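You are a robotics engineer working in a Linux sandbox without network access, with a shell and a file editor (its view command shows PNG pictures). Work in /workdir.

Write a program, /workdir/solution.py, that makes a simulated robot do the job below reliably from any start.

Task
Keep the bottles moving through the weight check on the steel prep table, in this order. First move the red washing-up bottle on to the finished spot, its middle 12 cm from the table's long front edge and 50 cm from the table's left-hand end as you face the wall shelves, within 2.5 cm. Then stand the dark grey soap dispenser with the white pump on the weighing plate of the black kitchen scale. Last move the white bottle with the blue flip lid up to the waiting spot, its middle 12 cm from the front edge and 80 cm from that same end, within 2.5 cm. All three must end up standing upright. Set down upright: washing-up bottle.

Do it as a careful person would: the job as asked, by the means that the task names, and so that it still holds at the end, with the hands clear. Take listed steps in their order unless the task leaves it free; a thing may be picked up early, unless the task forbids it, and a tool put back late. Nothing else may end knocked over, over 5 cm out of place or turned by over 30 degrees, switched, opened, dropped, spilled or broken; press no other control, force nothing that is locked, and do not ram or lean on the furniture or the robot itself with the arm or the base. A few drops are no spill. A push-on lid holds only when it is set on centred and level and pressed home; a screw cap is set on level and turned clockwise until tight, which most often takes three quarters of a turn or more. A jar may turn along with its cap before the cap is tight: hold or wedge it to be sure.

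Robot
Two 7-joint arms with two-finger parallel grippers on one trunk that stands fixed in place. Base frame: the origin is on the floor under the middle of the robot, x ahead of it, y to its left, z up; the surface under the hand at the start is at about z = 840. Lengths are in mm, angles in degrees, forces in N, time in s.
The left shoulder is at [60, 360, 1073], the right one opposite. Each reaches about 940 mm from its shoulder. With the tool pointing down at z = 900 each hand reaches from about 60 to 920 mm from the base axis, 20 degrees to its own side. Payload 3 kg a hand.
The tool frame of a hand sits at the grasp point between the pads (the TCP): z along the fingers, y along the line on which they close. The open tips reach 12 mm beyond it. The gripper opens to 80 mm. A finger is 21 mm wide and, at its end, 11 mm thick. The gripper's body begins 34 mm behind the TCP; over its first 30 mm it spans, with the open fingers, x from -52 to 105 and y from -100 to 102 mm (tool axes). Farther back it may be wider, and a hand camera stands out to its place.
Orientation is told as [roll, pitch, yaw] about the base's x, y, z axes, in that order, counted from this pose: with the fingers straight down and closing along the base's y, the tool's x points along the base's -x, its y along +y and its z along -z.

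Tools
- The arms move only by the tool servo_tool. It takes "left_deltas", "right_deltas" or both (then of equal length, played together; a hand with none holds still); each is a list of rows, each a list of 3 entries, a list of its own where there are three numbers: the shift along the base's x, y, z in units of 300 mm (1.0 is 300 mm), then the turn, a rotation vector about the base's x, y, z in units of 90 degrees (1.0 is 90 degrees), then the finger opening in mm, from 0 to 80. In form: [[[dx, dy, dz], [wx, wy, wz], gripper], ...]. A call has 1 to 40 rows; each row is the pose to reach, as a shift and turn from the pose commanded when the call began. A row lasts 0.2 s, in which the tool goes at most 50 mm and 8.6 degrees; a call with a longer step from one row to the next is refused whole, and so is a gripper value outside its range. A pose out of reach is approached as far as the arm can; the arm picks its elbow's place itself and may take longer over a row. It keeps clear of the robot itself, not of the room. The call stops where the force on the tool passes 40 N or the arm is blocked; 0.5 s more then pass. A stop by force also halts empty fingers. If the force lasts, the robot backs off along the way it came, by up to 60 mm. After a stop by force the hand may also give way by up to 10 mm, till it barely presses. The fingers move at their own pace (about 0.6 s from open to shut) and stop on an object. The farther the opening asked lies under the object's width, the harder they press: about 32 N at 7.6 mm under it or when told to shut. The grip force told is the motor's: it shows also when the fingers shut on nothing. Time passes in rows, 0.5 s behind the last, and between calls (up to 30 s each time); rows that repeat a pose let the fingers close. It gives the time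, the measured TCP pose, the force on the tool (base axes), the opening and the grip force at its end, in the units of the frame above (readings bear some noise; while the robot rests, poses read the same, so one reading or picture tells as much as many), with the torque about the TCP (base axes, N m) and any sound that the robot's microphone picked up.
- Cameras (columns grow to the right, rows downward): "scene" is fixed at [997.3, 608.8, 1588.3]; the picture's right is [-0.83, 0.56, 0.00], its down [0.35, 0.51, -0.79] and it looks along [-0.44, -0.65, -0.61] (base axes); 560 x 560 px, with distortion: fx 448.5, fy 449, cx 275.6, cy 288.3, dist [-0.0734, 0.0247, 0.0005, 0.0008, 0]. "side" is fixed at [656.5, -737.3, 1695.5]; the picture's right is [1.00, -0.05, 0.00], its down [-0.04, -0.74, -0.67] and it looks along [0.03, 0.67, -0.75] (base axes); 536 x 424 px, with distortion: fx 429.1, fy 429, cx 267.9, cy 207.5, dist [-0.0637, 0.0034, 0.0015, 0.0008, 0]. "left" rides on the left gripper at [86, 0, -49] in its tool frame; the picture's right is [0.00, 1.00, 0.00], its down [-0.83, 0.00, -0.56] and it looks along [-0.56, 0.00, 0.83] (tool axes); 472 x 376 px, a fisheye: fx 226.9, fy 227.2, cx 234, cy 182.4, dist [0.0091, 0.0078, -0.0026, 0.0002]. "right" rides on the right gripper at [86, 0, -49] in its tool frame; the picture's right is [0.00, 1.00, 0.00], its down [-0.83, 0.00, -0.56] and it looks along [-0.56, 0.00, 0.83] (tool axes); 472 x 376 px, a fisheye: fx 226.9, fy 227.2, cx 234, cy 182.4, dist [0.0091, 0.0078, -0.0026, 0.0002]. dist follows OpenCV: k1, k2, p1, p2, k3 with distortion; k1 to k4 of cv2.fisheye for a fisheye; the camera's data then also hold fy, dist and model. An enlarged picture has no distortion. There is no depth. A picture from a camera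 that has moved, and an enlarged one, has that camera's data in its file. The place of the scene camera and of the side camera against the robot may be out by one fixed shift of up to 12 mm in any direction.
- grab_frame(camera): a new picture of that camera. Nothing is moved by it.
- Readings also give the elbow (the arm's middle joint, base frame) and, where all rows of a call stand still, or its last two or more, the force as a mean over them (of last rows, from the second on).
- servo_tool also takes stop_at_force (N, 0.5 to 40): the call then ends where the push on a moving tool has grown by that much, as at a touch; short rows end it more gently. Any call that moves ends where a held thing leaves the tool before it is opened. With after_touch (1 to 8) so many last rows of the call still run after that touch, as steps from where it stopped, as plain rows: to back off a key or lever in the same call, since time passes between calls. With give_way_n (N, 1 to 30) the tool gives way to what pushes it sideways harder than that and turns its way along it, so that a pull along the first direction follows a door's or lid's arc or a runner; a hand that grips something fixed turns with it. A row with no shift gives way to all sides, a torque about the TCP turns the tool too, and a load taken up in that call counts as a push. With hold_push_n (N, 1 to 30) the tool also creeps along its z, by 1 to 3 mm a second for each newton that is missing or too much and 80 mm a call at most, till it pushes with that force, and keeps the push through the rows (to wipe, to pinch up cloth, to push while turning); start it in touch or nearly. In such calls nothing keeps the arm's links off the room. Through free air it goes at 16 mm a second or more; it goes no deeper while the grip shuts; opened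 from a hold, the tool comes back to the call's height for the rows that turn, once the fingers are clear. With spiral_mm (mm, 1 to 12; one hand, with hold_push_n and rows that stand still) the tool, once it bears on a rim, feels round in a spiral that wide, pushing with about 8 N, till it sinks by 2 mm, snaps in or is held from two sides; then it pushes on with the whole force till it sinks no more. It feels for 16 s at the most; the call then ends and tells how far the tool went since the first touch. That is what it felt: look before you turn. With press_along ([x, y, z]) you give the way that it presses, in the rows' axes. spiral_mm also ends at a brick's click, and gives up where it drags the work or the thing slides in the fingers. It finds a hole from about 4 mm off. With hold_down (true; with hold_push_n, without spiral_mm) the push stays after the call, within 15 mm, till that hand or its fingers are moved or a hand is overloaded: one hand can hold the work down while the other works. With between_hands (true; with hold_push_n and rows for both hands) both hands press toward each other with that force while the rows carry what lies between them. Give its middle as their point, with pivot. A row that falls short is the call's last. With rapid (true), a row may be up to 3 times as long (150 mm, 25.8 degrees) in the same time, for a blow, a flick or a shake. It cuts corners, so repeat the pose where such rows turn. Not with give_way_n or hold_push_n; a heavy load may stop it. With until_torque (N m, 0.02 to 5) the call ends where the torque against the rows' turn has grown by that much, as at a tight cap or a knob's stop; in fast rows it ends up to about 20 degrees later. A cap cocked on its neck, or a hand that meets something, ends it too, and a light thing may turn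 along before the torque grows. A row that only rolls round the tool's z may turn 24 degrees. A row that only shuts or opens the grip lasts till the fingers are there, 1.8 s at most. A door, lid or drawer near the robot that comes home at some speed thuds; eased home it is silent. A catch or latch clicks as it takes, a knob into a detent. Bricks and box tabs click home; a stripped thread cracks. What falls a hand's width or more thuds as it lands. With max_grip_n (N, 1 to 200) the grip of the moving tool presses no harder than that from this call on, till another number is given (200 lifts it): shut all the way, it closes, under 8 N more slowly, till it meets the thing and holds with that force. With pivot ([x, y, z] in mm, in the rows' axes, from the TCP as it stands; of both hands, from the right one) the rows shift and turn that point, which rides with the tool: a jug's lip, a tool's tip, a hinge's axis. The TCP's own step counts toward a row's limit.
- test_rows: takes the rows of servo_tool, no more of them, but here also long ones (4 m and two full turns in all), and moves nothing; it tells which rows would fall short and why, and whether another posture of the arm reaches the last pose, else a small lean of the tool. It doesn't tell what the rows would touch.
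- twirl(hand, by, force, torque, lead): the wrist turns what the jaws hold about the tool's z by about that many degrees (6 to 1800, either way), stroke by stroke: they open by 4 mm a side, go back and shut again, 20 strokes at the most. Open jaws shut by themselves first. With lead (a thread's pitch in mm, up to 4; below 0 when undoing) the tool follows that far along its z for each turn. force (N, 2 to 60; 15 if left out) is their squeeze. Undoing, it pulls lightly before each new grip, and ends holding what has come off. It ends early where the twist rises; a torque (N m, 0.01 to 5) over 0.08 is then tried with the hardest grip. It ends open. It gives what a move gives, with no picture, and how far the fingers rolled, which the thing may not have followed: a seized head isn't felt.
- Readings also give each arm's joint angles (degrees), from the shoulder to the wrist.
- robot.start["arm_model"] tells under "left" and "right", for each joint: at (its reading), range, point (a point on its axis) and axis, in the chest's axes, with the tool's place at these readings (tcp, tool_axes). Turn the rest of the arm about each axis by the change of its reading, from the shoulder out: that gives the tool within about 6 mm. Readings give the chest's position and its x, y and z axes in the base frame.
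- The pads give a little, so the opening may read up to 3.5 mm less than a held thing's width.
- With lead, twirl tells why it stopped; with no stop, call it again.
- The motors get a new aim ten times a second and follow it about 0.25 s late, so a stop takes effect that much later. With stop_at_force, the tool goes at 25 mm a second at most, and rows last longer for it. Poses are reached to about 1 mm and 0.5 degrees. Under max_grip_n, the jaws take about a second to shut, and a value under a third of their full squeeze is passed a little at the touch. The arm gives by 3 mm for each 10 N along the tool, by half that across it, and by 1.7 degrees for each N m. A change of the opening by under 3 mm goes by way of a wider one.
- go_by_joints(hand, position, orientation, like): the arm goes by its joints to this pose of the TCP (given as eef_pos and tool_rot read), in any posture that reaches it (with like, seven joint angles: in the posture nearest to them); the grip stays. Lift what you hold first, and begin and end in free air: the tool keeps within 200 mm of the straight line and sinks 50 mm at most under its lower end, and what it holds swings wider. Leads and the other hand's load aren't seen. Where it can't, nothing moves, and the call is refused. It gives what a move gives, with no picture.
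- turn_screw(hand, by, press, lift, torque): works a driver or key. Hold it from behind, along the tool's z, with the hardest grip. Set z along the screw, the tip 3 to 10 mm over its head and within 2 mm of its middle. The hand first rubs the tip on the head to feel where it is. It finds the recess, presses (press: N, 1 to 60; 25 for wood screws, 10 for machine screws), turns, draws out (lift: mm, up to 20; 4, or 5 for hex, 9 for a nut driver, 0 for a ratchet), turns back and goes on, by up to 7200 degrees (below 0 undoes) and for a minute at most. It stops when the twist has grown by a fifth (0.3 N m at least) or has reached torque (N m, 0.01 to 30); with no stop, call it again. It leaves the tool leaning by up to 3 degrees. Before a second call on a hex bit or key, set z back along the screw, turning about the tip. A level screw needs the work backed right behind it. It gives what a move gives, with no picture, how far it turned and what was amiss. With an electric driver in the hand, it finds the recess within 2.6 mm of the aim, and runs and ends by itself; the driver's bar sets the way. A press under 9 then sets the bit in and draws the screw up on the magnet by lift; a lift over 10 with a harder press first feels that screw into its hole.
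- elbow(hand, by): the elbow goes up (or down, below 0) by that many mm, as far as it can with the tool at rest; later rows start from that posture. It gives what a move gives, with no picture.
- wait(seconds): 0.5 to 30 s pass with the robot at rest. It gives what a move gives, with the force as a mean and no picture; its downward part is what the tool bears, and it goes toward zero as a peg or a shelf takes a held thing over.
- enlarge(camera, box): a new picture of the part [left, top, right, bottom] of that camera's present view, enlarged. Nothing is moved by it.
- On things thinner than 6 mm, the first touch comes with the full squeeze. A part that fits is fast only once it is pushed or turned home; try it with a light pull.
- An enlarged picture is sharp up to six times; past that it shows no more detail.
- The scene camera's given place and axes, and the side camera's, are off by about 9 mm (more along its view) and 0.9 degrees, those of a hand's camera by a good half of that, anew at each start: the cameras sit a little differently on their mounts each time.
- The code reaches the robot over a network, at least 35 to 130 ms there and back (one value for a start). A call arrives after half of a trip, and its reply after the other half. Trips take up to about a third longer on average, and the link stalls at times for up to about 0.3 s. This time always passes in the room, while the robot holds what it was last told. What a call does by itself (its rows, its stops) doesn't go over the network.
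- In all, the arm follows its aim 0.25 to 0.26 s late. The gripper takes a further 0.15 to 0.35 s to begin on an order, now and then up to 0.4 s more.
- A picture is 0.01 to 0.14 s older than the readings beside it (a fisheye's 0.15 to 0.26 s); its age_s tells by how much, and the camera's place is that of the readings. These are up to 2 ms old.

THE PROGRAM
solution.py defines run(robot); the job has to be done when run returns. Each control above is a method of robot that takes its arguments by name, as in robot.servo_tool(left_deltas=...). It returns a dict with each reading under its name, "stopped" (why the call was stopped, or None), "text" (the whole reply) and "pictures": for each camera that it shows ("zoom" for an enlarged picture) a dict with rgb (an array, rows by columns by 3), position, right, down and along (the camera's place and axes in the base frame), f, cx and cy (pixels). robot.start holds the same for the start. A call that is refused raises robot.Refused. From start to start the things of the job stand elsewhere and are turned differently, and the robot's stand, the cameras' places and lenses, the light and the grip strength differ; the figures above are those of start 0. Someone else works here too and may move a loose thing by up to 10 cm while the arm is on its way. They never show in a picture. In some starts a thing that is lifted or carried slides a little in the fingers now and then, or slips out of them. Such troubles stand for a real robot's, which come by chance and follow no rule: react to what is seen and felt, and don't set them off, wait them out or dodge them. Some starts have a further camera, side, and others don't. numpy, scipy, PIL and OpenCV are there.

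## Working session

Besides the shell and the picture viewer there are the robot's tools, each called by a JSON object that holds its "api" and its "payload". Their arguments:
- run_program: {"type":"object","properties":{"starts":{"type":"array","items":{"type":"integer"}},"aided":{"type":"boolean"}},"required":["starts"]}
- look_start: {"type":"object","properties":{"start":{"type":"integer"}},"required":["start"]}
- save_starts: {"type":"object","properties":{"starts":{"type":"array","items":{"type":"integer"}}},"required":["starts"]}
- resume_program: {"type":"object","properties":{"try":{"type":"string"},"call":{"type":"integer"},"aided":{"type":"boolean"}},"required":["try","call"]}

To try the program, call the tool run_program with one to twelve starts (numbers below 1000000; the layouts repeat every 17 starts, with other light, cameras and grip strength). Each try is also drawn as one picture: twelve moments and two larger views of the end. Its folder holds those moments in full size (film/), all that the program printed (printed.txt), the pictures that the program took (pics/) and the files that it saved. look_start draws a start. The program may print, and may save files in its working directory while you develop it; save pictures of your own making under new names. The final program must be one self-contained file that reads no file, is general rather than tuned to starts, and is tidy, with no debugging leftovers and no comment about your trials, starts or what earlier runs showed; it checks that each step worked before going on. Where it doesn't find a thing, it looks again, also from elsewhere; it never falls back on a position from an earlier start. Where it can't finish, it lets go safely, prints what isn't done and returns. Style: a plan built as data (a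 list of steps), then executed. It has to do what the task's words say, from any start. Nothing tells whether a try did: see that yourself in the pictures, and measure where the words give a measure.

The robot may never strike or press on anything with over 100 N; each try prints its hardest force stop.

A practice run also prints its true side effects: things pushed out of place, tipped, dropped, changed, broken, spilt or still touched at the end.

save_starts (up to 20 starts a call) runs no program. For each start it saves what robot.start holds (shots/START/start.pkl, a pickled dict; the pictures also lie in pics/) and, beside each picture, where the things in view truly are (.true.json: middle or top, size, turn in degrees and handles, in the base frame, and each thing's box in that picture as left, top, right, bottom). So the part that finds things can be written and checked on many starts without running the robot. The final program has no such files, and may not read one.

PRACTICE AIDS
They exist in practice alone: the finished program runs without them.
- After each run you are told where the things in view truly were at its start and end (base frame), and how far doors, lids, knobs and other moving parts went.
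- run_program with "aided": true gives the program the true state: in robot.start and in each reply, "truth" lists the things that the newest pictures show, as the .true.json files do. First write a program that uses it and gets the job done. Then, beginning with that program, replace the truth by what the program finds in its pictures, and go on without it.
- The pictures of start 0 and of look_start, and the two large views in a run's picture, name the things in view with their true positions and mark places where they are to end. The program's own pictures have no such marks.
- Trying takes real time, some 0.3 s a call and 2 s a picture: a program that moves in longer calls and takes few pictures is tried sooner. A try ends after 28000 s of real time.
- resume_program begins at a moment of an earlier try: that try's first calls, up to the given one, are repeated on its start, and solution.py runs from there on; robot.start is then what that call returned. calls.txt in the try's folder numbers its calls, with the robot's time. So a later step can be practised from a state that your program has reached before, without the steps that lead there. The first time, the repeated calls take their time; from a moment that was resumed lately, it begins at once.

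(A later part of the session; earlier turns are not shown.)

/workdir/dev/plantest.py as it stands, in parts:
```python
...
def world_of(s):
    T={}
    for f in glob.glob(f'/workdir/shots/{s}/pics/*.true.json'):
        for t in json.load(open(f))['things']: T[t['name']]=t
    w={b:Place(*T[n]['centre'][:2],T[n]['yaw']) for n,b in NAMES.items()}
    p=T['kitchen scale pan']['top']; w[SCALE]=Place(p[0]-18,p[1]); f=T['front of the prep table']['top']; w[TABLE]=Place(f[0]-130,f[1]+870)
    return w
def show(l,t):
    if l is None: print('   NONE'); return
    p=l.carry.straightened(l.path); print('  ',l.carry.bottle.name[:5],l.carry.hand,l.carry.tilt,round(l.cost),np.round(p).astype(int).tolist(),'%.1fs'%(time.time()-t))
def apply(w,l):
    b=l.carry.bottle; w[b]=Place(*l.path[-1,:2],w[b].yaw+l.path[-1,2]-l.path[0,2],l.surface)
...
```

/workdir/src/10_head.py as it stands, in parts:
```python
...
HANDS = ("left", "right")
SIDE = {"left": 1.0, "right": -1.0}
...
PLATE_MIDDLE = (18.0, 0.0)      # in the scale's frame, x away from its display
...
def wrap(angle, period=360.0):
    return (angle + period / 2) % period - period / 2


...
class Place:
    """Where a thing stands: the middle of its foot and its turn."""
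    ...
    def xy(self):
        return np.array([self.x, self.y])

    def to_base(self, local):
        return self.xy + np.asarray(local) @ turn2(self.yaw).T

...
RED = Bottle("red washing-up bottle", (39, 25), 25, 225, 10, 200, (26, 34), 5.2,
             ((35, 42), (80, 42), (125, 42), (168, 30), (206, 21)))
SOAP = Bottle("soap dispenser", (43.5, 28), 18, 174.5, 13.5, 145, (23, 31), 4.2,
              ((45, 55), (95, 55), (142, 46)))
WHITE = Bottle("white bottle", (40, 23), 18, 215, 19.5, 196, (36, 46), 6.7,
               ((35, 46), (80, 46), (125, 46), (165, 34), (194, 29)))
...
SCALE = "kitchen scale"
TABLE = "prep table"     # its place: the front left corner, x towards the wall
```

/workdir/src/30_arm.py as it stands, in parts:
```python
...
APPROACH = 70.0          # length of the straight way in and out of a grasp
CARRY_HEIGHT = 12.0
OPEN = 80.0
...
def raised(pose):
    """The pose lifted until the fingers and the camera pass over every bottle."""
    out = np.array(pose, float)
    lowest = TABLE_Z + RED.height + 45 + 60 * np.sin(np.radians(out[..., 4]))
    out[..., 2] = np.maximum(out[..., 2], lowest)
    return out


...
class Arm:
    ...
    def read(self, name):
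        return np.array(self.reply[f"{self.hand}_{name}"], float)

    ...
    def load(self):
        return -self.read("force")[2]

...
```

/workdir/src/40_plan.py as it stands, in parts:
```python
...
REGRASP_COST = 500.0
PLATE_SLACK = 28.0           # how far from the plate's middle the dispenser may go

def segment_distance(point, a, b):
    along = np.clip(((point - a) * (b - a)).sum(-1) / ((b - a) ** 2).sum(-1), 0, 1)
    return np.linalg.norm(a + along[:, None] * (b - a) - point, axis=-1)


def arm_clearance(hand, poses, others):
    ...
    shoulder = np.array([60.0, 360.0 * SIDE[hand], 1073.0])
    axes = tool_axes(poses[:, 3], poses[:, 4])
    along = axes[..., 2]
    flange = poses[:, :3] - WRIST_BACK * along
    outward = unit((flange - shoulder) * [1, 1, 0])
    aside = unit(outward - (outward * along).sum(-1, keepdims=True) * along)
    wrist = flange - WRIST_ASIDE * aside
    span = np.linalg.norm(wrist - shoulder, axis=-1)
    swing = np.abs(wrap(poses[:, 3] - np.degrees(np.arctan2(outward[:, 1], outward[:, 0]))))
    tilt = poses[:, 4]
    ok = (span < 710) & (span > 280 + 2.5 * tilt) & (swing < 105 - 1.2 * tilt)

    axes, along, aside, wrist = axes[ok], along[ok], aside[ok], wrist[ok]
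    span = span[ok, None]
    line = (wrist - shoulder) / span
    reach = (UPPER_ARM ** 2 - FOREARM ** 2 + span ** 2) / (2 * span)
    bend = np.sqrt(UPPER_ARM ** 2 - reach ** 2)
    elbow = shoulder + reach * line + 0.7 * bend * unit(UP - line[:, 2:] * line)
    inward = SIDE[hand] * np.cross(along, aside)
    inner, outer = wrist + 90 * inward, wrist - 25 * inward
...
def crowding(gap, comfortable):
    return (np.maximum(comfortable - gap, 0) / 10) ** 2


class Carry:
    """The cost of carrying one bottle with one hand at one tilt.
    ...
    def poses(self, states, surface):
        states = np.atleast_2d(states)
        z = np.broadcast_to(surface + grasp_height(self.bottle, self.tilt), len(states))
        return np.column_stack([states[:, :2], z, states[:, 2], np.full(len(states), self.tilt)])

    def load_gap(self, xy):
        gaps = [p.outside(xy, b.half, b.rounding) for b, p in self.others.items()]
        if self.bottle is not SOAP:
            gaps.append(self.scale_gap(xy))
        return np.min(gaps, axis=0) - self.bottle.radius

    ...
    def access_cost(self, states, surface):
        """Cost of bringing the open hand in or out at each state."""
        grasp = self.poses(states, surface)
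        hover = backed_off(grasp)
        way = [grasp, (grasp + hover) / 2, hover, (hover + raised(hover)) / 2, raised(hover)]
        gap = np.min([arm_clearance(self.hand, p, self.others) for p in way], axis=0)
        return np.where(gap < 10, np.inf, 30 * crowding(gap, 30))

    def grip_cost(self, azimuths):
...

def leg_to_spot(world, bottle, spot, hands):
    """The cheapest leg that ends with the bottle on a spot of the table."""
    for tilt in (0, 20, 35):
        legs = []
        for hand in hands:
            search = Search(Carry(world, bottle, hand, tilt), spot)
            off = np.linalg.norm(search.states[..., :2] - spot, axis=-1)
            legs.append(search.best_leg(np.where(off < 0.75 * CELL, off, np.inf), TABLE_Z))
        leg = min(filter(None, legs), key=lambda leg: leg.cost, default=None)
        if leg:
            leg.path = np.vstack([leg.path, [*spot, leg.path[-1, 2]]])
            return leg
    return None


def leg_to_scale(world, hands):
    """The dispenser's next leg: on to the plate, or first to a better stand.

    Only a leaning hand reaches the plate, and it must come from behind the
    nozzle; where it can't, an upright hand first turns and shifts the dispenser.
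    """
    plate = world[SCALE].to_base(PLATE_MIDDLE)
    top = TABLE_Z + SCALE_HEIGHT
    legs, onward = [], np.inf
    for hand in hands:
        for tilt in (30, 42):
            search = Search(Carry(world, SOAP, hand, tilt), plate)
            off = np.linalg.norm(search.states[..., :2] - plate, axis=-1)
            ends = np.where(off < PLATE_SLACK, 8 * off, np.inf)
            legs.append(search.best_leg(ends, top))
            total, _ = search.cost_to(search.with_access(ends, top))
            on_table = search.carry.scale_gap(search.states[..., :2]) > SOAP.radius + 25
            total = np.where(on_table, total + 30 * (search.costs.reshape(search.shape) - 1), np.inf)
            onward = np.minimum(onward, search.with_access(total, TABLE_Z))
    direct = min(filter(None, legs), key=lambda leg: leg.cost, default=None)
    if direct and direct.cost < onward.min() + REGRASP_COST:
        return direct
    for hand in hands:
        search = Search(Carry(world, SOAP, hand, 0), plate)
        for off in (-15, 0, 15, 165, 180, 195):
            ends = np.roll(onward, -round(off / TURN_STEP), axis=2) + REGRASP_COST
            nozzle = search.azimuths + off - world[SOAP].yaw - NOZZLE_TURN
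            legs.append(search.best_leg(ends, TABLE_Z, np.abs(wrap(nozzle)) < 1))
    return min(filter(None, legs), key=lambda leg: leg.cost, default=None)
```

View /workdir/start0/pics/000_scene.png

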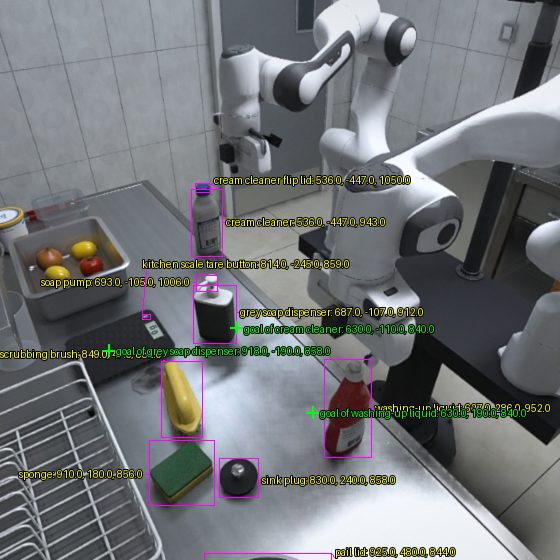

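View /workdir/start0/pics/000_side.png

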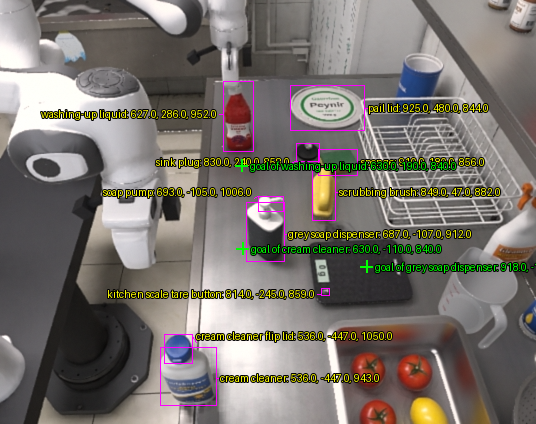

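```bash
cd /workdir; python3 - <<'E'
import sys; sys.path.insert(0,'dev')
exec(open('dev/plantest.py').read().split("if __name__")[0])
for s in range(17):
    w=world_of(s); T=w[TABLE]
    print(s,'corner',T.xy,'plate',w[SCALE].to_base(PLATE_MIDDLE),'red',w[RED].xy,'soap',w[SOAP].xy,w[SOAP].yaw,'noz',wrap(w[SOAP].yaw-118),'white',w[WHITE].xy, '| depth',[int(w[b].x-T.x) for b in (RED,SOAP,WHITE)])
E
python3 dev/plantest.py
```

```text
0 corner [510. 690.] plate [ 918. -190.] red [627. 286.] soap [ 687. -107.] 130.0 noz 12.0 white [ 536. -447.] | depth [117, 177, 26]
1 corner [510. 740.] plate [ 918. -140.] red [548. -68.] soap [ 613. -150.] -169.0 noz 73.0 white [ 698. -400.] | depth [38, 103, 188]
2 corner [560. 740.] plate [ 968. -140.] red [763. 278.] soap [752. -67.] 91.0 noz -27.0 white [ 669. -363.] | depth [203, 192, 109]
3 corner [510. 790.] plate [918. -90.] red [693. 365.] soap [723.  44.] -109.0 noz 133.0 white [ 731. -180.] | depth [183, 213, 221]
4 corner [510. 740.] plate [ 918. -140.] red [672. -32.] soap [ 615. -143.] 34.0 noz -84.0 white [ 602. -328.] | depth [162, 105, 92]
5 corner [510. 740.] plate [ 918. -140.] red [658. -39.] soap [ 688. -335.] 45.0 noz -73.0 white [ 554. -375.] | depth [148, 178, 44]
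6 corner [510. 740.] plate [ 918. -140.] red [661. 131.] soap [ 706. -400.] -37.0 noz -155.0 white [ 541. -482.] | depth [151, 196, 31]
7 corner [510. 740.] plate [ 918. -140.] red [716.  70.] soap [ 638. -329.] -109.0 noz 133.0 white [ 573. -433.] | depth [206, 128, 63]
8 corner [510. 690.] plate [ 918. -190.] red [708. 102.] soap [ 716. -136.] -127.0 noz 115.0 white [ 607. -357.] | depth [198, 206, 97]
9 corner [510. 740.] plate [ 918. -140.] red [550.  87.] soap [ 715. -186.] 56.0 noz -62.0 white [ 562. -371.] | depth [40, 205, 52]
10 corner [510. 740.] plate [ 918. -140.] red [715. 119.] soap [ 565. -109.] 178.0 noz 60.0 white [ 722. -515.] | depth [205, 55, 212]
11 corner [510. 790.] plate [918. -90.] red [574. 229.] soap [693. -75.] 152.0 noz 34.0 white [ 559. -186.] | depth [64, 183, 49]
12 corner [560. 690.] plate [ 968. -190.] red [644. 100.] soap [ 672. -396.] -170.0 noz 72.0 white [ 585. -200.] | depth [84, 112, 25]
13 corner [510. 690.] plate [ 918. -190.] red [568.  40.] soap [589. -78.] 20.0 noz -98.0 white [ 572. -324.] | depth [58, 79, 62]
14 corner [510. 740.] plate [ 918. -140.] red [576. 179.] soap [ 567. -264.] -170.0 noz 72.0 white [ 675. -287.] | depth [66, 57, 165]
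15 corner [560. 690.] plate [ 968. -190.] red [611.  82.] soap [ 632. -305.] 25.0 noz -93.0 white [ 805. -320.] | depth [51, 72, 245]
16 corner [510. 740.] plate [ 918. -140.] red [718. -50.] soap [639.  61.] -78.0 noz 164.0 white [ 692. -312.] | depth [208, 129, 182]
0 [ 918. -190.]
   red w left 0 97 [[627, 286, -105], [630, 190, -105]] 0.3s
   soap  right 30 336 [[687, -107, 12], [747, -167, 12], [912, -197, 12]] 1.2s
   white right 0 700 [[536, -447, -75], [566, -447, -75], [626, -222, -75], [630, -110, -75]] 0.8s
1 [ 918. -140.]
   red w left 0 507 [[548, -68, -90], [593, -38, -90], [630, 240, -90]] 0.6s
   soap  right 42 408 [[613, -150, 58], [838, -120, 43], [913, -135, 43]] 1.3s
   white right 0 379 [[698, -400, -75], [630, -60, -75]] 0.6s
2 [ 968. -140.]
   red w left 0 104 [[763, 278, -105], [680, 240, -105]] 0.3s
   soap  right 42 487 [[752, -67, 3], [797, -112, 3], [917, -142, 3], [947, -157, 3]] 1.2s
   white right 0 311 [[669, -363, -75], [680, -60, -75]] 0.5s
3 [918. -90.]
   red w left 0 103 [[693, 365, -90], [630, 290, -90]] 0.4s
   NONE
   white right 0 239 [[731, -180, 45], [626, -15, 45], [630, -10, 45]] 0.4s
4 [ 918. -140.]
   red w left 0 292 [[672, -32, -105], [630, 240, -105]] 0.5s
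   soap  left 0 939 [[615, -143, -84], [630, -128, -9]] 2.9s
   soap  right 42 328 [[630, -128, -9], [855, -128, -9], [915, -143, -9]] 1.3s
   white right 0 285 [[602, -328, -75], [630, -60, -75]] 0.5s
5 [ 918. -140.]
   red w left 0 292 [[658, -39, -105], [630, 240, -105]] 0.5s
   NONE
   white right 0 496 [[554, -375, -75], [569, -360, -75], [630, -60, -75]] 0.5s
6 [ 918. -140.]
   red w left 0 122 [[661, 131, -105], [630, 240, -105]] 0.4s
   NONE
   white right 0 692 [[541, -482, -75], [571, -482, -75], [630, -60, -75]] 0.7s
7 [ 918. -140.]
   red w left 0 209 [[716, 70, -105], [630, 240, -105]] 0.3s
   NONE
   white right 0 830 [[573, -433, -45], [633, -448, -45], [678, -448, -45], [723, -403, -45], [738, -268, -45], [630, -60, -45]] 0.8s
8 [ 918. -190.]
   red w left 0 125 [[708, 102, -120], [630, 190, -120]] 0.2s
   soap  right 30 375 [[716, -136, 70], [761, -166, 40], [911, -196, 40]] 1.0s
   white right 0 257 [[607, -357, -75], [630, -110, -75]] 0.3s
9 [ 918. -140.]
   red w left 0 304 [[550, 87, -105], [565, 87, -105], [630, 240, -105]] 0.3s
   soap  right 42 336 [[715, -186, -17], [790, -126, -17], [910, -141, -17]] 1.1s
   white right 0 384 [[562, -371, -75], [622, -281, -75], [630, -60, -75]] 0.6s
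10 [ 918. -140.]
   red w left 0 161 [[715, 119, -105], [630, 240, -105]] 0.3s
   soap  right 30 469 [[565, -109, 30], [910, -139, 30]] 1.3s
   white right 0 493 [[722, -515, -75], [630, -60, -75]] 0.6s
11 [918. -90.]
   red w left 0 93 [[574, 229, -105], [630, 290, -105]] 0.3s
   soap  right 30 441 [[693, -75, 4], [843, -75, 4], [903, -105, 4]] 1.0s
   white left 0 265 [[559, -186, -135], [574, -186, -135], [630, -10, -135]] 0.5s
12 [ 968. -190.]
   red w left 0 108 [[644, 100, -120], [680, 190, -120]] 0.3s
   soap  right 42 717 [[672, -396, 27], [807, -201, 42], [852, -171, 42], [942, -186, 27]] 1.2s
   white right 0 477 [[585, -200, -75], [615, -200, -75], [680, -110, -75]] 0.3s
13 [ 918. -190.]
   red w left 0 192 [[568, 40, -120], [630, 190, -120]] 0.3s
   soap  left 0 1038 [[589, -78, -98], [634, -123, -23]] 3.0s
   soap  right 30 381 [[634, -123, -8], [859, -183, -8], [919, -183, -8]] 1.0s
   white right 0 246 [[572, -324, -75], [630, -110, -75]] 0.3s
14 [ 918. -140.]
   red w left 0 89 [[576, 179, -105], [630, 240, -105]] 0.3s
   NONE
   white right 0 270 [[675, -287, -60], [690, -272, -60], [630, -60, -60]] 0.3s
15 [ 968. -190.]
   red w left 0 178 [[611, 82, -120], [680, 190, -120]] 0.2s
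   soap  right 0 1158 [[632, -305, -93], [737, -200, -18]] 1.4s
   soap  right 42 420 [[737, -200, -18], [857, -170, -18], [947, -185, -3]] 0.6s
   white right 0 424 [[805, -320, -75], [790, -320, -75], [680, -110, -75]] 0.3s
16 [ 918. -140.]
   red w left 20 507 [[718, -50, -105], [733, 25, -90], [733, 130, -90], [630, 240, -75]] 0.5s
   soap  left 0 1119 [[639, 61, -16], [714, -14, -121]] 2.3s
   soap  right 42 387 [[714, -14, 59], [729, -89, 59], [744, -104, 59], [879, -119, 59], [909, -134, 59]] 0.8s
   white right 0 283 [[692, -312, -75], [630, -60, -75]] 0.3s
```

```bash
cd /workdir; python3 - <<'E'
import pickle
d=pickle.load(open('shots/0/start.pkl','rb'))
for h in ('left','right'):
    m=d['arm_model'][h]
    print(m.keys() if isinstance(m,dict) else type(m))
    for j in (m['joints'] if 'joints' in m else m): print(j)
print(d.keys()); print(d['text'][:1500])
E
tail -5 runs/005_start0/log.txt; ls runs/005_start0
```

```text
dict_keys(['at', 'range', 'point', 'axis', 'slides', 'tcp', 'tool_axes'])
at
range
point
axis
slides
tcp
tool_axes
dict_keys(['at', 'range', 'point', 'axis', 'slides', 'tcp', 'tool_axes'])
at
range
point
axis
slides
tcp
tool_axes
dict_keys(['stopped', 'text', 't', 'left_eef_pos', 'left_tool_rot', 'left_force', 'left_torque', 'left_width', 'left_grip_force', 'left_joint angles', 'left_elbow', 'right_eef_pos', 'right_tool_rot', 'right_force', 'right_torque', 'right_width', 'right_grip_force', 'right_joint angles', 'right_elbow', 'chest position', 'chest axes', 'pictures', 'arm_model'])
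t: 0.0
left_eef_pos: [618.2, 260.3, 1087.0]
left_tool_rot: [0.0, 0.0, 0.0]
left_force: [-0.2, -1.1, -0.7]
left_torque: [-0.03, 0.01, 0.0]
left_width: 80.0
left_grip_force: 0.0
left_joint angles: [6.6, 2.7, 3.5, 112.9, -0.2, 64.5, 10.3]
left_elbow: [155.7, 345.3, 1385.9]
right_eef_pos: [494.5, -285.4, 1136.7]
right_tool_rot: [0.0, 0.0, 0.0]
right_force: [0.2, 0.0, 0.7]
right_torque: [0.04, -0.02, 0.0]
right_width: 79.9
right_grip_force: 0.0
right_joint angles: [4.4, -21.1, 4.7, 131.0, 1.8, 70.0, 8.2]
right_elbow: [20.5, -358.1, 1398.9]
chest position: [0.2, -0.0, 1073.1]
chest axes: [[1.0, 0.0, 0.0], [0.0, 1.0, 0.0], [0.0, 0.0, 1.0]]
## lower t 284.8 tcp [653.7, -90.4, 985.8] obj [654.0, -90.0, 912.0] 129.0 0 F [0.0, 0.5, -2.9] w 26.8 32.1 lid -0.0 pump -0.0 stopped in row 6 (right hand): the force on the tool changed
move right [654. -90. 986.] -> [653.9, -90.6, 985.7] [-0.2, 0.0, 11.3] [16.5, 22.8, 8.9, 100.4, -4.3, 57.1, 15.9] F [0.7, -0.1, -0.7] T [-0.02, 0.01, 0.0] w 79.6 0.1 None [] 286.3
## open t 286.3 tcp [653.9, -90.6, 985.7] obj [653.0, -90.0, 912.0] 129.0 0 F [0.7, -0.1, -0.7] w 79.6 0.1 lid -0.0 pump -0.0 
move right [ 654.  -90. 1056.] -> [653.4, -90.7, 1056.6] [0.2, -0.3, 10.8] [16.3, 18.8, 9.3, 95.7, -3.2, 65.4, 15.6] F [-0.2, 0.0, 0.9] T [-0.02, -0.03, 0.0] w 79.6 0.3 None [] 287.5
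move right [ 654.  -90. 1146.] -> [654.0, -90.0, 1144.7] [0.2, 0.3, 11.3] [16.4, 17.5, 9.6, 84.6, -2.6, 78.4, 14.8] F [-0.6, -0.9, 0.1] T [-0.03, -0.07, -0.02] w 79.6 0.1 None [] 288.9
calls.txt
film
film.png
log.txt
pics
printed.txt
solution.py
```

```bash
cd /workdir; python3 - <<'E'
import pickle
d=pickle.load(open('shots/0/start.pkl','rb'))
for h in ('left','right'):
    m=d['arm_model'][h]
    for k in m: print(k,m[k])
E
grep -h "move right" runs/005_start0/log.txt | head -30 | cut -c1-140
```

```text
at [6.63, 2.67, 3.55, 112.86, -0.18, 64.47, 10.25]
range [[-164.0, 164.0], [-99.0, 99.0], [-164.0, 164.0], [6.0, 174.0], [-164.0, 164.0], [-33.0, 179.0], [-209.0, 119.0]]
point [[60.0, 360.0, 0.0], [60.0, 360.0, 0.0], [74.6, 358.3, 315.7], [155.7, 343.7, 311.8], [531.8, 276.0, 220.8], [531.8, 276.0, 220.8], [618.4, 260.3, 113.8]]
axis [[0.0, 0.0, -1.0], [0.1155, 0.9933, 0.0], [-0.0463, 0.0054, -0.9989], [0.1766, 0.9843, -0.0029], [-0.888, 0.1606, 0.4309], [0.178, 0.984, 0.0], [-0.0001, 0.0, 1.0]]
slides [False, False, False, False, False, False, False]
tcp [618.4, 260.3, 13.8]
tool_axes [[-1.0, 0.0001, -0.0001], [0.0001, 1.0, 0.0], [0.0001, 0.0, -1.0]]
at [4.41, -21.06, 4.73, 131.0, 1.79, 70.01, 8.22]
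range [[-164.0, 164.0], [-99.0, 99.0], [-164.0, 164.0], [6.0, 174.0], [-164.0, 164.0], [-33.0, 179.0], [-209.0, 119.0]]
point [[60.0, -360.0, 0.0], [60.0, -360.0, 0.0], [-53.2, -368.7, 294.9], [22.8, -356.0, 324.4], [407.4, -297.9, 270.6], [407.4, -297.9, 270.6], [494.5, -285.3, 163.6]]
axis [[0.0, 0.0, 1.0], [-0.077, 0.997, 0.0], [-0.3583, -0.0277, 0.9332], [-0.1535, 0.9877, -0.0296], [0.9301, 0.1343, -0.342], [-0.143, 0.9897, -0.0002], [-0.0001, -0.0003, -1.0]]
slides [False, False, False, False, False, False, False]
tcp [494.5, -285.4, 63.6]
tool_axes [[-1.0, 0.0, 0.0001], [0.0, 1.0, -0.0003], [-0.0001, -0.0003, -1.0]]
move right [ 494. -285. 1200.] -> [494.2, -285.4, 1200.9] [0.0, 0.0, 0.0] [4.3, -21.7, 4.5, 122.2, 1.7, 79.5, 8.2] F [0.5, 0.1, -0.3] T [0.0
move right [ 536. -447. 1110.] -> [536.2, -448.3, 1108.4] [0.0, 0.1, 0.0] [-2.7, -12.5, -7.3, 126.8, -1.7, 65.7, -9.1] F [-0.8, 0.2, -0.4] T
move right [ 536. -447. 1058.] -> [536.4, -446.8, 1058.7] [0.0, 0.0, 0.0] [-2.7, -10.1, -7.3, 131.8, -1.5, 58.2, -9.2] F [0.8, -0.7, -0.4] T
move right [ 536. -447. 1058.] -> [535.9, -447.3, 1057.4] [0.0, 0.0, 0.0] [-2.8, -10.0, -7.4, 132.0, -1.6, 58.0, -9.2] F [0.0, -0.2, 0.1] T 
move right [ 536. -447. 1058.] -> [536.3, -446.7, 1058.5] [0.0, 0.0, 0.0] [-2.7, -10.0, -7.3, 131.9, -1.5, 58.1, -9.2] F [-0.2, 0.4, 0.2] T 
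move right [ 536. -447. 1050.] -> [534.9, -446.9, 1050.0] [0.0, 0.0, 0.0] [-2.8, -9.7, -7.4, 132.9, -1.5, 56.8, -9.2] F [0.1, 0.7, -0.1] T [
move right [ 536. -447. 1050.] -> [536.4, -446.6, 1049.7] [0.0, 0.1, 0.1] [-2.7, -9.5, -7.3, 132.6, -1.5, 56.9, -9.2] F [-0.8, -0.2, 0.2] T 
move right [ 536. -447. 1050.] -> [536.4, -446.7, 1049.8] [0.0, 0.1, 0.1] [-2.7, -9.5, -7.3, 132.6, -1.5, 56.9, -9.2] F [0.4, -0.6, 0.1] T [
move right [ 536. -447. 1044.] -> [535.8, -447.6, 1044.8] [0.0, 0.0, 0.1] [-2.8, -9.2, -7.4, 133.1, -1.5, 56.1, -9.3] F [0.5, 0.3, 0.2] T [0
move right [ 536. -447. 1044.] -> [536.0, -446.1, 1043.5] [-0.1, 0.1, 0.0] [-2.7, -9.1, -7.3, 133.2, -1.5, 55.9, -9.1] F [0.0, 0.7, 0.0] T [
move right [ 536. -447. 1044.] -> [536.3, -447.9, 1044.6] [-0.1, 0.1, 0.0] [-2.8, -9.1, -7.4, 133.0, -1.5, 56.1, -9.3] F [0.3, -0.2, -0.5] T
move right [ 536. -447. 1038.] -> [535.4, -446.0, 1037.8] [-0.1, 0.1, 0.0] [-2.7, -8.8, -7.3, 133.8, -1.5, 55.0, -9.2] F [0.9, 0.3, 0.6] T [
move right [ 536. -447. 1038.] -> [536.0, -447.5, 1038.2] [-0.1, 0.1, 0.1] [-2.8, -8.7, -7.5, 133.6, -1.4, 55.0, -9.4] F [-0.3, 0.8, 0.2] T 
move right [ 536. -447. 1038.] -> [536.4, -446.8, 1038.1] [-0.1, 0.1, 0.1] [-2.7, -8.6, -7.4, 133.6, -1.4, 55.1, -9.3] F [0.6, -0.8, 0.3] T 
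move right [ 536. -447. 1032.] -> [535.6, -447.6, 1032.0] [0.0, 0.1, 0.1] [-2.8, -8.3, -7.5, 134.1, -1.4, 54.1, -9.4] F [0.3, 0.3, 0.0] T [-
move right [ 536. -447. 1032.] -> [536.7, -446.9, 1031.4] [-0.1, 0.0, 0.0] [-2.7, -8.1, -7.4, 134.0, -1.4, 54.0, -9.3] F [0.0, -0.4, 0.8] T 
move right [ 536. -447. 1032.] -> [535.8, -446.4, 1032.6] [-0.1, 0.0, 0.0] [-2.7, -8.3, -7.4, 134.1, -1.4, 54.2, -9.3] F [-0.8, 0.6, -0.5] T
move right [ 536. -447. 1027.] -> [536.3, -447.2, 1026.5] [-0.1, 0.1, 0.0] [-2.8, -7.8, -7.5, 134.5, -1.3, 53.3, -9.4] F [-0.1, 0.3, -0.1] T
move right [ 536. -447. 1027.] -> [535.7, -447.0, 1027.2] [0.0, 0.0, 0.0] [-2.8, -7.9, -7.4, 134.5, -1.3, 53.4, -9.4] F [0.2, -0.8, -0.8] T 
move right [ 536. -447. 1027.] -> [535.7, -447.0, 1027.2] [0.0, 0.0, 0.0] [-2.8, -7.9, -7.4, 134.5, -1.3, 53.4, -9.4] F [0.0, 0.3, -0.3] T [
move right [ 536. -447. 1110.] -> [535.5, -447.7, 1108.7] [0.0, 0.0, 0.0] [-2.8, -12.7, -7.1, 126.9, -1.7, 65.6, -9.1] F [0.8, 0.3, 0.6] T [
move right [ 536. -447. 1110.] -> [536.7, -446.3, 1110.5] [0.0, 0.0, 45.1] [1.4, -12.7, -10.9, 126.6, -2.6, 65.9, -53.3] F [-0.5, 0.5, -0.5]
move right [ 536. -447. 1058.] -> [536.0, -447.0, 1058.6] [0.2, 0.2, 45.1] [1.3, -10.1, -11.2, 131.7, -2.4, 58.5, -53.6] F [0.3, -0.6, -0.1]
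move right [ 536. -447. 1058.] -> [535.7, -447.1, 1057.8] [0.2, 0.2, 45.1] [1.2, -10.0, -11.2, 131.8, -2.4, 58.4, -53.6] F [0.7, -0.1, 0.7] 
move right [ 536. -447. 1058.] -> [535.7, -447.1, 1057.8] [0.2, 0.2, 45.1] [1.2, -10.0, -11.2, 131.8, -2.4, 58.4, -53.6] F [0.1, 0.4, 0.4] T
move right [ 536. -447. 1050.] -> [536.2, -446.3, 1049.9] [0.2, 0.2, 45.1] [1.3, -9.5, -11.2, 132.4, -2.3, 57.2, -53.6] F [0.2, -0.1, 0.2] T
move right [ 536. -447. 1050.] -> [535.9, -447.0, 1050.4] [0.0, 0.2, 45.0] [1.2, -9.6, -11.2, 132.6, -2.4, 56.9, -53.6] F [-0.1, 0.3, 0.4] T
move right [ 536. -447. 1050.] -> [535.8, -447.0, 1050.4] [0.0, 0.2, 45.0] [1.2, -9.6, -11.2, 132.6, -2.4, 56.9, -53.6] F [0.3, 0.2, -0.8] T
move right [ 536. -447. 1044.] -> [536.6, -447.4, 1043.6] [0.0, 0.2, 45.0] [1.2, -9.1, -11.3, 133.0, -2.3, 56.0, -53.7] F [0.5, 0.1, 0.1] T 
move right [ 536. -447. 1044.] -> [535.9, -447.0, 1043.8] [-0.1, 0.1, 45.0] [1.2, -9.2, -11.2, 133.2, -2.4, 55.9, -53.6] F [-0.2, 0.4, -0.6]
```

```bash
cd /workdir; python3 - <<'E'
import re
p='src/40_plan.py'; s=open(p).read()
s=s.replace("""    swing = np.abs(wrap(poses[:, 3] - np.degrees(np.arctan2(outward[:, 1], outward[:, 0]))))
    tilt = poses[:, 4]
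    ok = (span < 710) & (span > 280 + 2.5 * tilt) & (swing < 105 - 1.2 * tilt)
""","""    azimuth, tilt = poses[:, 3], poses[:, 4]
    twist = SIDE[hand] * (azimuth - np.degrees(np.arctan2(outward[:, 1], outward[:, 0])))
    ok = ((span < 710) & (span > 280 + 2.5 * tilt) & (np.abs(azimuth) < 166)
          & (twist < 105 - 1.2 * tilt) & (twist > -165 + 2.6 * tilt))
""")
s=s.replace("""        return np.where(gap < 10, np.inf, 30 * crowding(gap, 30))
""","""        return np.where(gap < 10, np.inf, 30 * crowding(gap, 30) + 0.1 * np.abs(grasp[:, 3]))
""")
s+='''

@dataclass(frozen=True)
class Step:
    """Stand a bottle on a spot (from the front edge, from the left end), or on the scale."""
    bottle: Bottle
    goal: str
    spot: tuple = None

    def target(self, world):
        if self.spot is None:
            return world[SCALE].to_base(PLATE_MIDDLE)
        return world[TABLE].to_base((self.spot[0], -self.spot[1]))

    def miss(self, world):
        return np.linalg.norm(world[self.bottle].xy - self.target(world))

    def is_done(self, world):
        return self.miss(world) < (PLATE_SLACK + 8 if self.spot is None else SPOT_SLACK)

    def leg(self, world):
        if self.spot is None:
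            return leg_to_scale(world)
        return leg_to_spot(world, self.bottle, self.target(world))


def parking_spots(world, step):
    """Free spots of the working strip for a step's bottle, nearest first."""
    carry = Carry(world, step.bottle, HANDS[0], 0)
    spots = np.array([world[TABLE].to_base((110, -along)) for along in range(250, 1450, 110)])
    spots = spots[(carry.load_gap(spots) > 50)
                  & (np.linalg.norm(spots - step.target(world), axis=-1) > 90)]
    return sorted(spots, key=lambda spot: np.linalg.norm(spot - carry.start.xy))


def next_leg(world, step, later):
    """The step's next leg, or one that first moves a later step's bottle out of its way."""
    leg = step.leg(world)
    if leg and leg.cost < TIGHT_COST:
        return leg
    for other in sorted(later, key=lambda s: segment_distance(
            world[s.bottle].xy, world[step.bottle].xy[None], step.target(world)[None])[0]):
        for spot in parking_spots(world, other)[:6]:
            onward = step.leg({**world, other.bottle: Place(*spot, world[other.bottle].yaw)})
            if onward and onward.cost < TIGHT_COST:
                aside = leg_to_spot(world, other.bottle, spot)
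                if aside and (not leg or aside.cost + onward.cost < leg.cost):
                    return aside
    return leg
'''
s=s.replace("def leg_to_spot(world, bottle, spot, hands):","def leg_to_spot(world, bottle, spot):").replace("def leg_to_scale(world, hands):","def leg_to_scale(world):").replace("for hand in hands:","for hand in HANDS:")
s=s.replace("PLATE_SLACK = 28.0 ","TIGHT_COST = 2000.0          # a leg that costs more passes close to other things\nSPOT_SLACK = 9.0\nPLATE_SLACK = 28.0 ")
open(p,'w').write(s)
p='src/30_arm.py'; s=open(p).read()
s=s.replace("60 * np.sin(np.radians(out[..., 4]))","60 * np.abs(np.sin(np.radians(out[..., 4])))").replace("CARRY_HEIGHT = 12.0","CARRY_HEIGHT = 10.0")
open(p,'w').write(s)
p='dev/plantest.py'; s=open(p).read()
s=s.split("if __name__")[0]+'''PLAN=[Step(RED,'f',(120,500)),Step(SOAP,'s'),Step(WHITE,'w',(120,800))]
if __name__=='__main__':
  for s in ([int(a) for a in sys.argv[1:]] or range(17)):
    w=world_of(s); print(s,w[SCALE].to_base(PLATE_MIDDLE))
    for i,st in enumerate(PLAN):
      for k in range(5):
        if st.is_done(w): break
        t=time.time(); l=next_leg(w,st,PLAN[i+1:]); show(l,t)
        if l is None: break
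        apply(w,l)
'''
open(p,'w').write(s)
E
python3 dev/plantest.py
```

```text
0 [ 918. -190.]
   red w left 0 97 [[627, 286, 0], [630, 190, 0]] 0.4s
   soap  right 30 338 [[687, -107, 12], [747, -167, 12], [912, -197, 12]] 1.4s
   white right 0 709 [[536, -447, -45], [566, -447, -45], [626, -222, -45], [630, -110, -45]] 0.8s
1 [ 918. -140.]
   red w left 0 510 [[548, -68, 0], [608, -23, 0], [630, 240, 0]] 0.7s
   soap  right 42 418 [[613, -150, 58], [838, -120, 43], [913, -135, 43]] 1.3s
   white right 0 388 [[698, -400, -45], [630, -60, -45]] 0.6s
2 [ 968. -140.]
   red w left 0 104 [[763, 278, 0], [680, 240, 0]] 0.3s
   soap  right 42 488 [[752, -67, 3], [797, -112, 3], [917, -142, 3], [947, -157, 3]] 1.1s
   white right 0 320 [[669, -363, -45], [680, -60, -45]] 0.5s
3 [918. -90.]
   red w left 0 103 [[693, 365, 0], [630, 290, 0]] 0.4s
   white right 0 155 [[731, -180, -45], [620, -230, -45]] 2.8s
   soap  right 30 554 [[723, 44, 88], [723, -46, 13], [873, -91, 13], [903, -91, 13]] 1.2s
   white right 0 236 [[620, -230, -45], [630, -10, -45]] 0.6s
4 [ 918. -140.]
   red w left 0 292 [[672, -32, 0], [630, 240, 0]] 0.4s
   soap  left 0 950 [[615, -143, -84], [630, -128, -9]] 3.1s
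   soap  right 42 330 [[630, -128, -9], [855, -128, -9], [915, -143, -9]] 1.2s
   white right 0 294 [[602, -328, -45], [630, -60, -45]] 0.5s
5 [ 918. -140.]
   red w left 0 292 [[658, -39, 0], [630, 240, 0]] 0.5s
   white right 0 245 [[554, -375, -45], [569, -375, -45], [620, -500, -45]] 5.4s
   soap  right 42 483 [[688, -335, -28], [733, -170, -28], [793, -125, -28], [913, -140, -28]] 1.6s
   white right 0 455 [[620, -500, -45], [630, -60, -45]] 0.7s
6 [ 918. -140.]
   red w left 0 122 [[661, 131, 0], [630, 240, 0]] 0.4s
   soap  right 0 1178 [[706, -400, 25], [721, -385, 145]] 4.3s
   soap  right 42 492 [[721, -385, -20], [721, -190, -20], [781, -130, -20], [856, -130, -20], [916, -145, -20]] 1.7s
   white right 0 701 [[541, -482, -45], [571, -482, -45], [630, -60, -45]] 0.7s
7 [ 918. -140.]
   red w left 0 209 [[716, 70, 0], [630, 240, 0]] 0.3s
   white right 0 100 [[573, -433, -45], [620, -500, -45]] 6.9s
   soap  right 0 1110 [[638, -329, 133], [713, -254, 43]] 3.7s
   soap  right 42 378 [[713, -254, 43], [728, -179, 43], [803, -119, 43], [923, -134, 43]] 1.4s
   white right 0 455 [[620, -500, -45], [630, -60, -45]] 0.6s
8 [ 918. -190.]
   red w left 0 125 [[708, 102, 0], [630, 190, 0]] 0.4s
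   soap  right 30 386 [[716, -136, 70], [761, -166, 40], [911, -196, 40]] 1.1s
   white right 0 266 [[607, -357, -45], [630, -110, -45]] 0.4s
9 [ 918. -140.]
   red w left 0 304 [[550, 87, 0], [565, 87, 0], [630, 240, 0]] 0.4s
   soap  right 42 339 [[715, -186, -17], [790, -126, -17], [910, -141, -17]] 1.1s
   white right 0 393 [[562, -371, -45], [622, -281, -45], [630, -60, -45]] 0.7s
10 [ 918. -140.]
   red w left 0 161 [[715, 119, 0], [630, 240, 0]] 0.4s
   soap  right 30 475 [[565, -109, 30], [910, -139, 30]] 1.3s
   white right 0 502 [[722, -515, -45], [630, -60, -45]] 0.7s
11 [918. -90.]
   red w left 0 93 [[574, 229, 0], [630, 290, 0]] 0.3s
   soap  right 30 417 [[693, -75, 4], [843, -75, 19], [903, -90, 19]] 1.0s
   white left 0 274 [[559, -186, -45], [574, -186, -45], [630, -10, -45]] 0.5s
12 [ 968. -190.]
   red w left 0 108 [[644, 100, 0], [680, 190, 0]] 0.3s
   soap  right 42 723 [[672, -396, 27], [807, -201, 42], [852, -171, 42], [942, -186, 27]] 1.0s
   white right 0 486 [[585, -200, -45], [615, -200, -45], [680, -110, -45]] 0.4s
13 [ 918. -190.]
   red w left 0 192 [[568, 40, 0], [630, 190, 0]] 0.3s
   soap  right 0 1049 [[589, -78, 82], [679, -168, 157]] 3.3s
   soap  right 42 307 [[679, -168, -23], [919, -183, -23]] 1.1s
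   white right 0 255 [[572, -324, -45], [630, -110, -45]] 0.5s
14 [ 918. -140.]
   red w left 0 89 [[576, 179, 0], [630, 240, 0]] 0.4s
   white right 0 157 [[675, -287, -45], [675, -332, -45], [620, -390, -45]] 6.4s
   soap  right 0 1055 [[567, -264, 72], [687, -144, 57]] 3.1s
   soap  right 42 311 [[687, -144, 57], [822, -129, 57], [912, -144, 57]] 1.1s
   white right 0 349 [[620, -390, -45], [630, -60, -45]] 0.5s
15 [ 968. -190.]
   red w left 0 178 [[611, 82, 0], [680, 190, 0]] 0.3s
   soap  right 0 1172 [[632, -305, -93], [737, -200, -18]] 2.1s
   soap  right 42 423 [[737, -200, -18], [842, -170, -18], [932, -170, -3], [947, -185, -3]] 0.8s
   white right 0 433 [[805, -320, -45], [790, -320, -45], [680, -110, -45]] 0.4s
16 [ 918. -140.]
   red w left 20 489 [[718, -50, -105], [733, 10, -105], [733, 130, -105], [630, 240, -105]] 0.9s
   soap  left 0 1145 [[639, 61, -16], [714, -14, -121]] 3.4s
   soap  right 42 397 [[714, -14, 44], [729, -89, 44], [744, -104, 44], [924, -134, 44]] 1.1s
   white right 0 292 [[692, -312, -45], [630, -60, -45]] 0.4s
```

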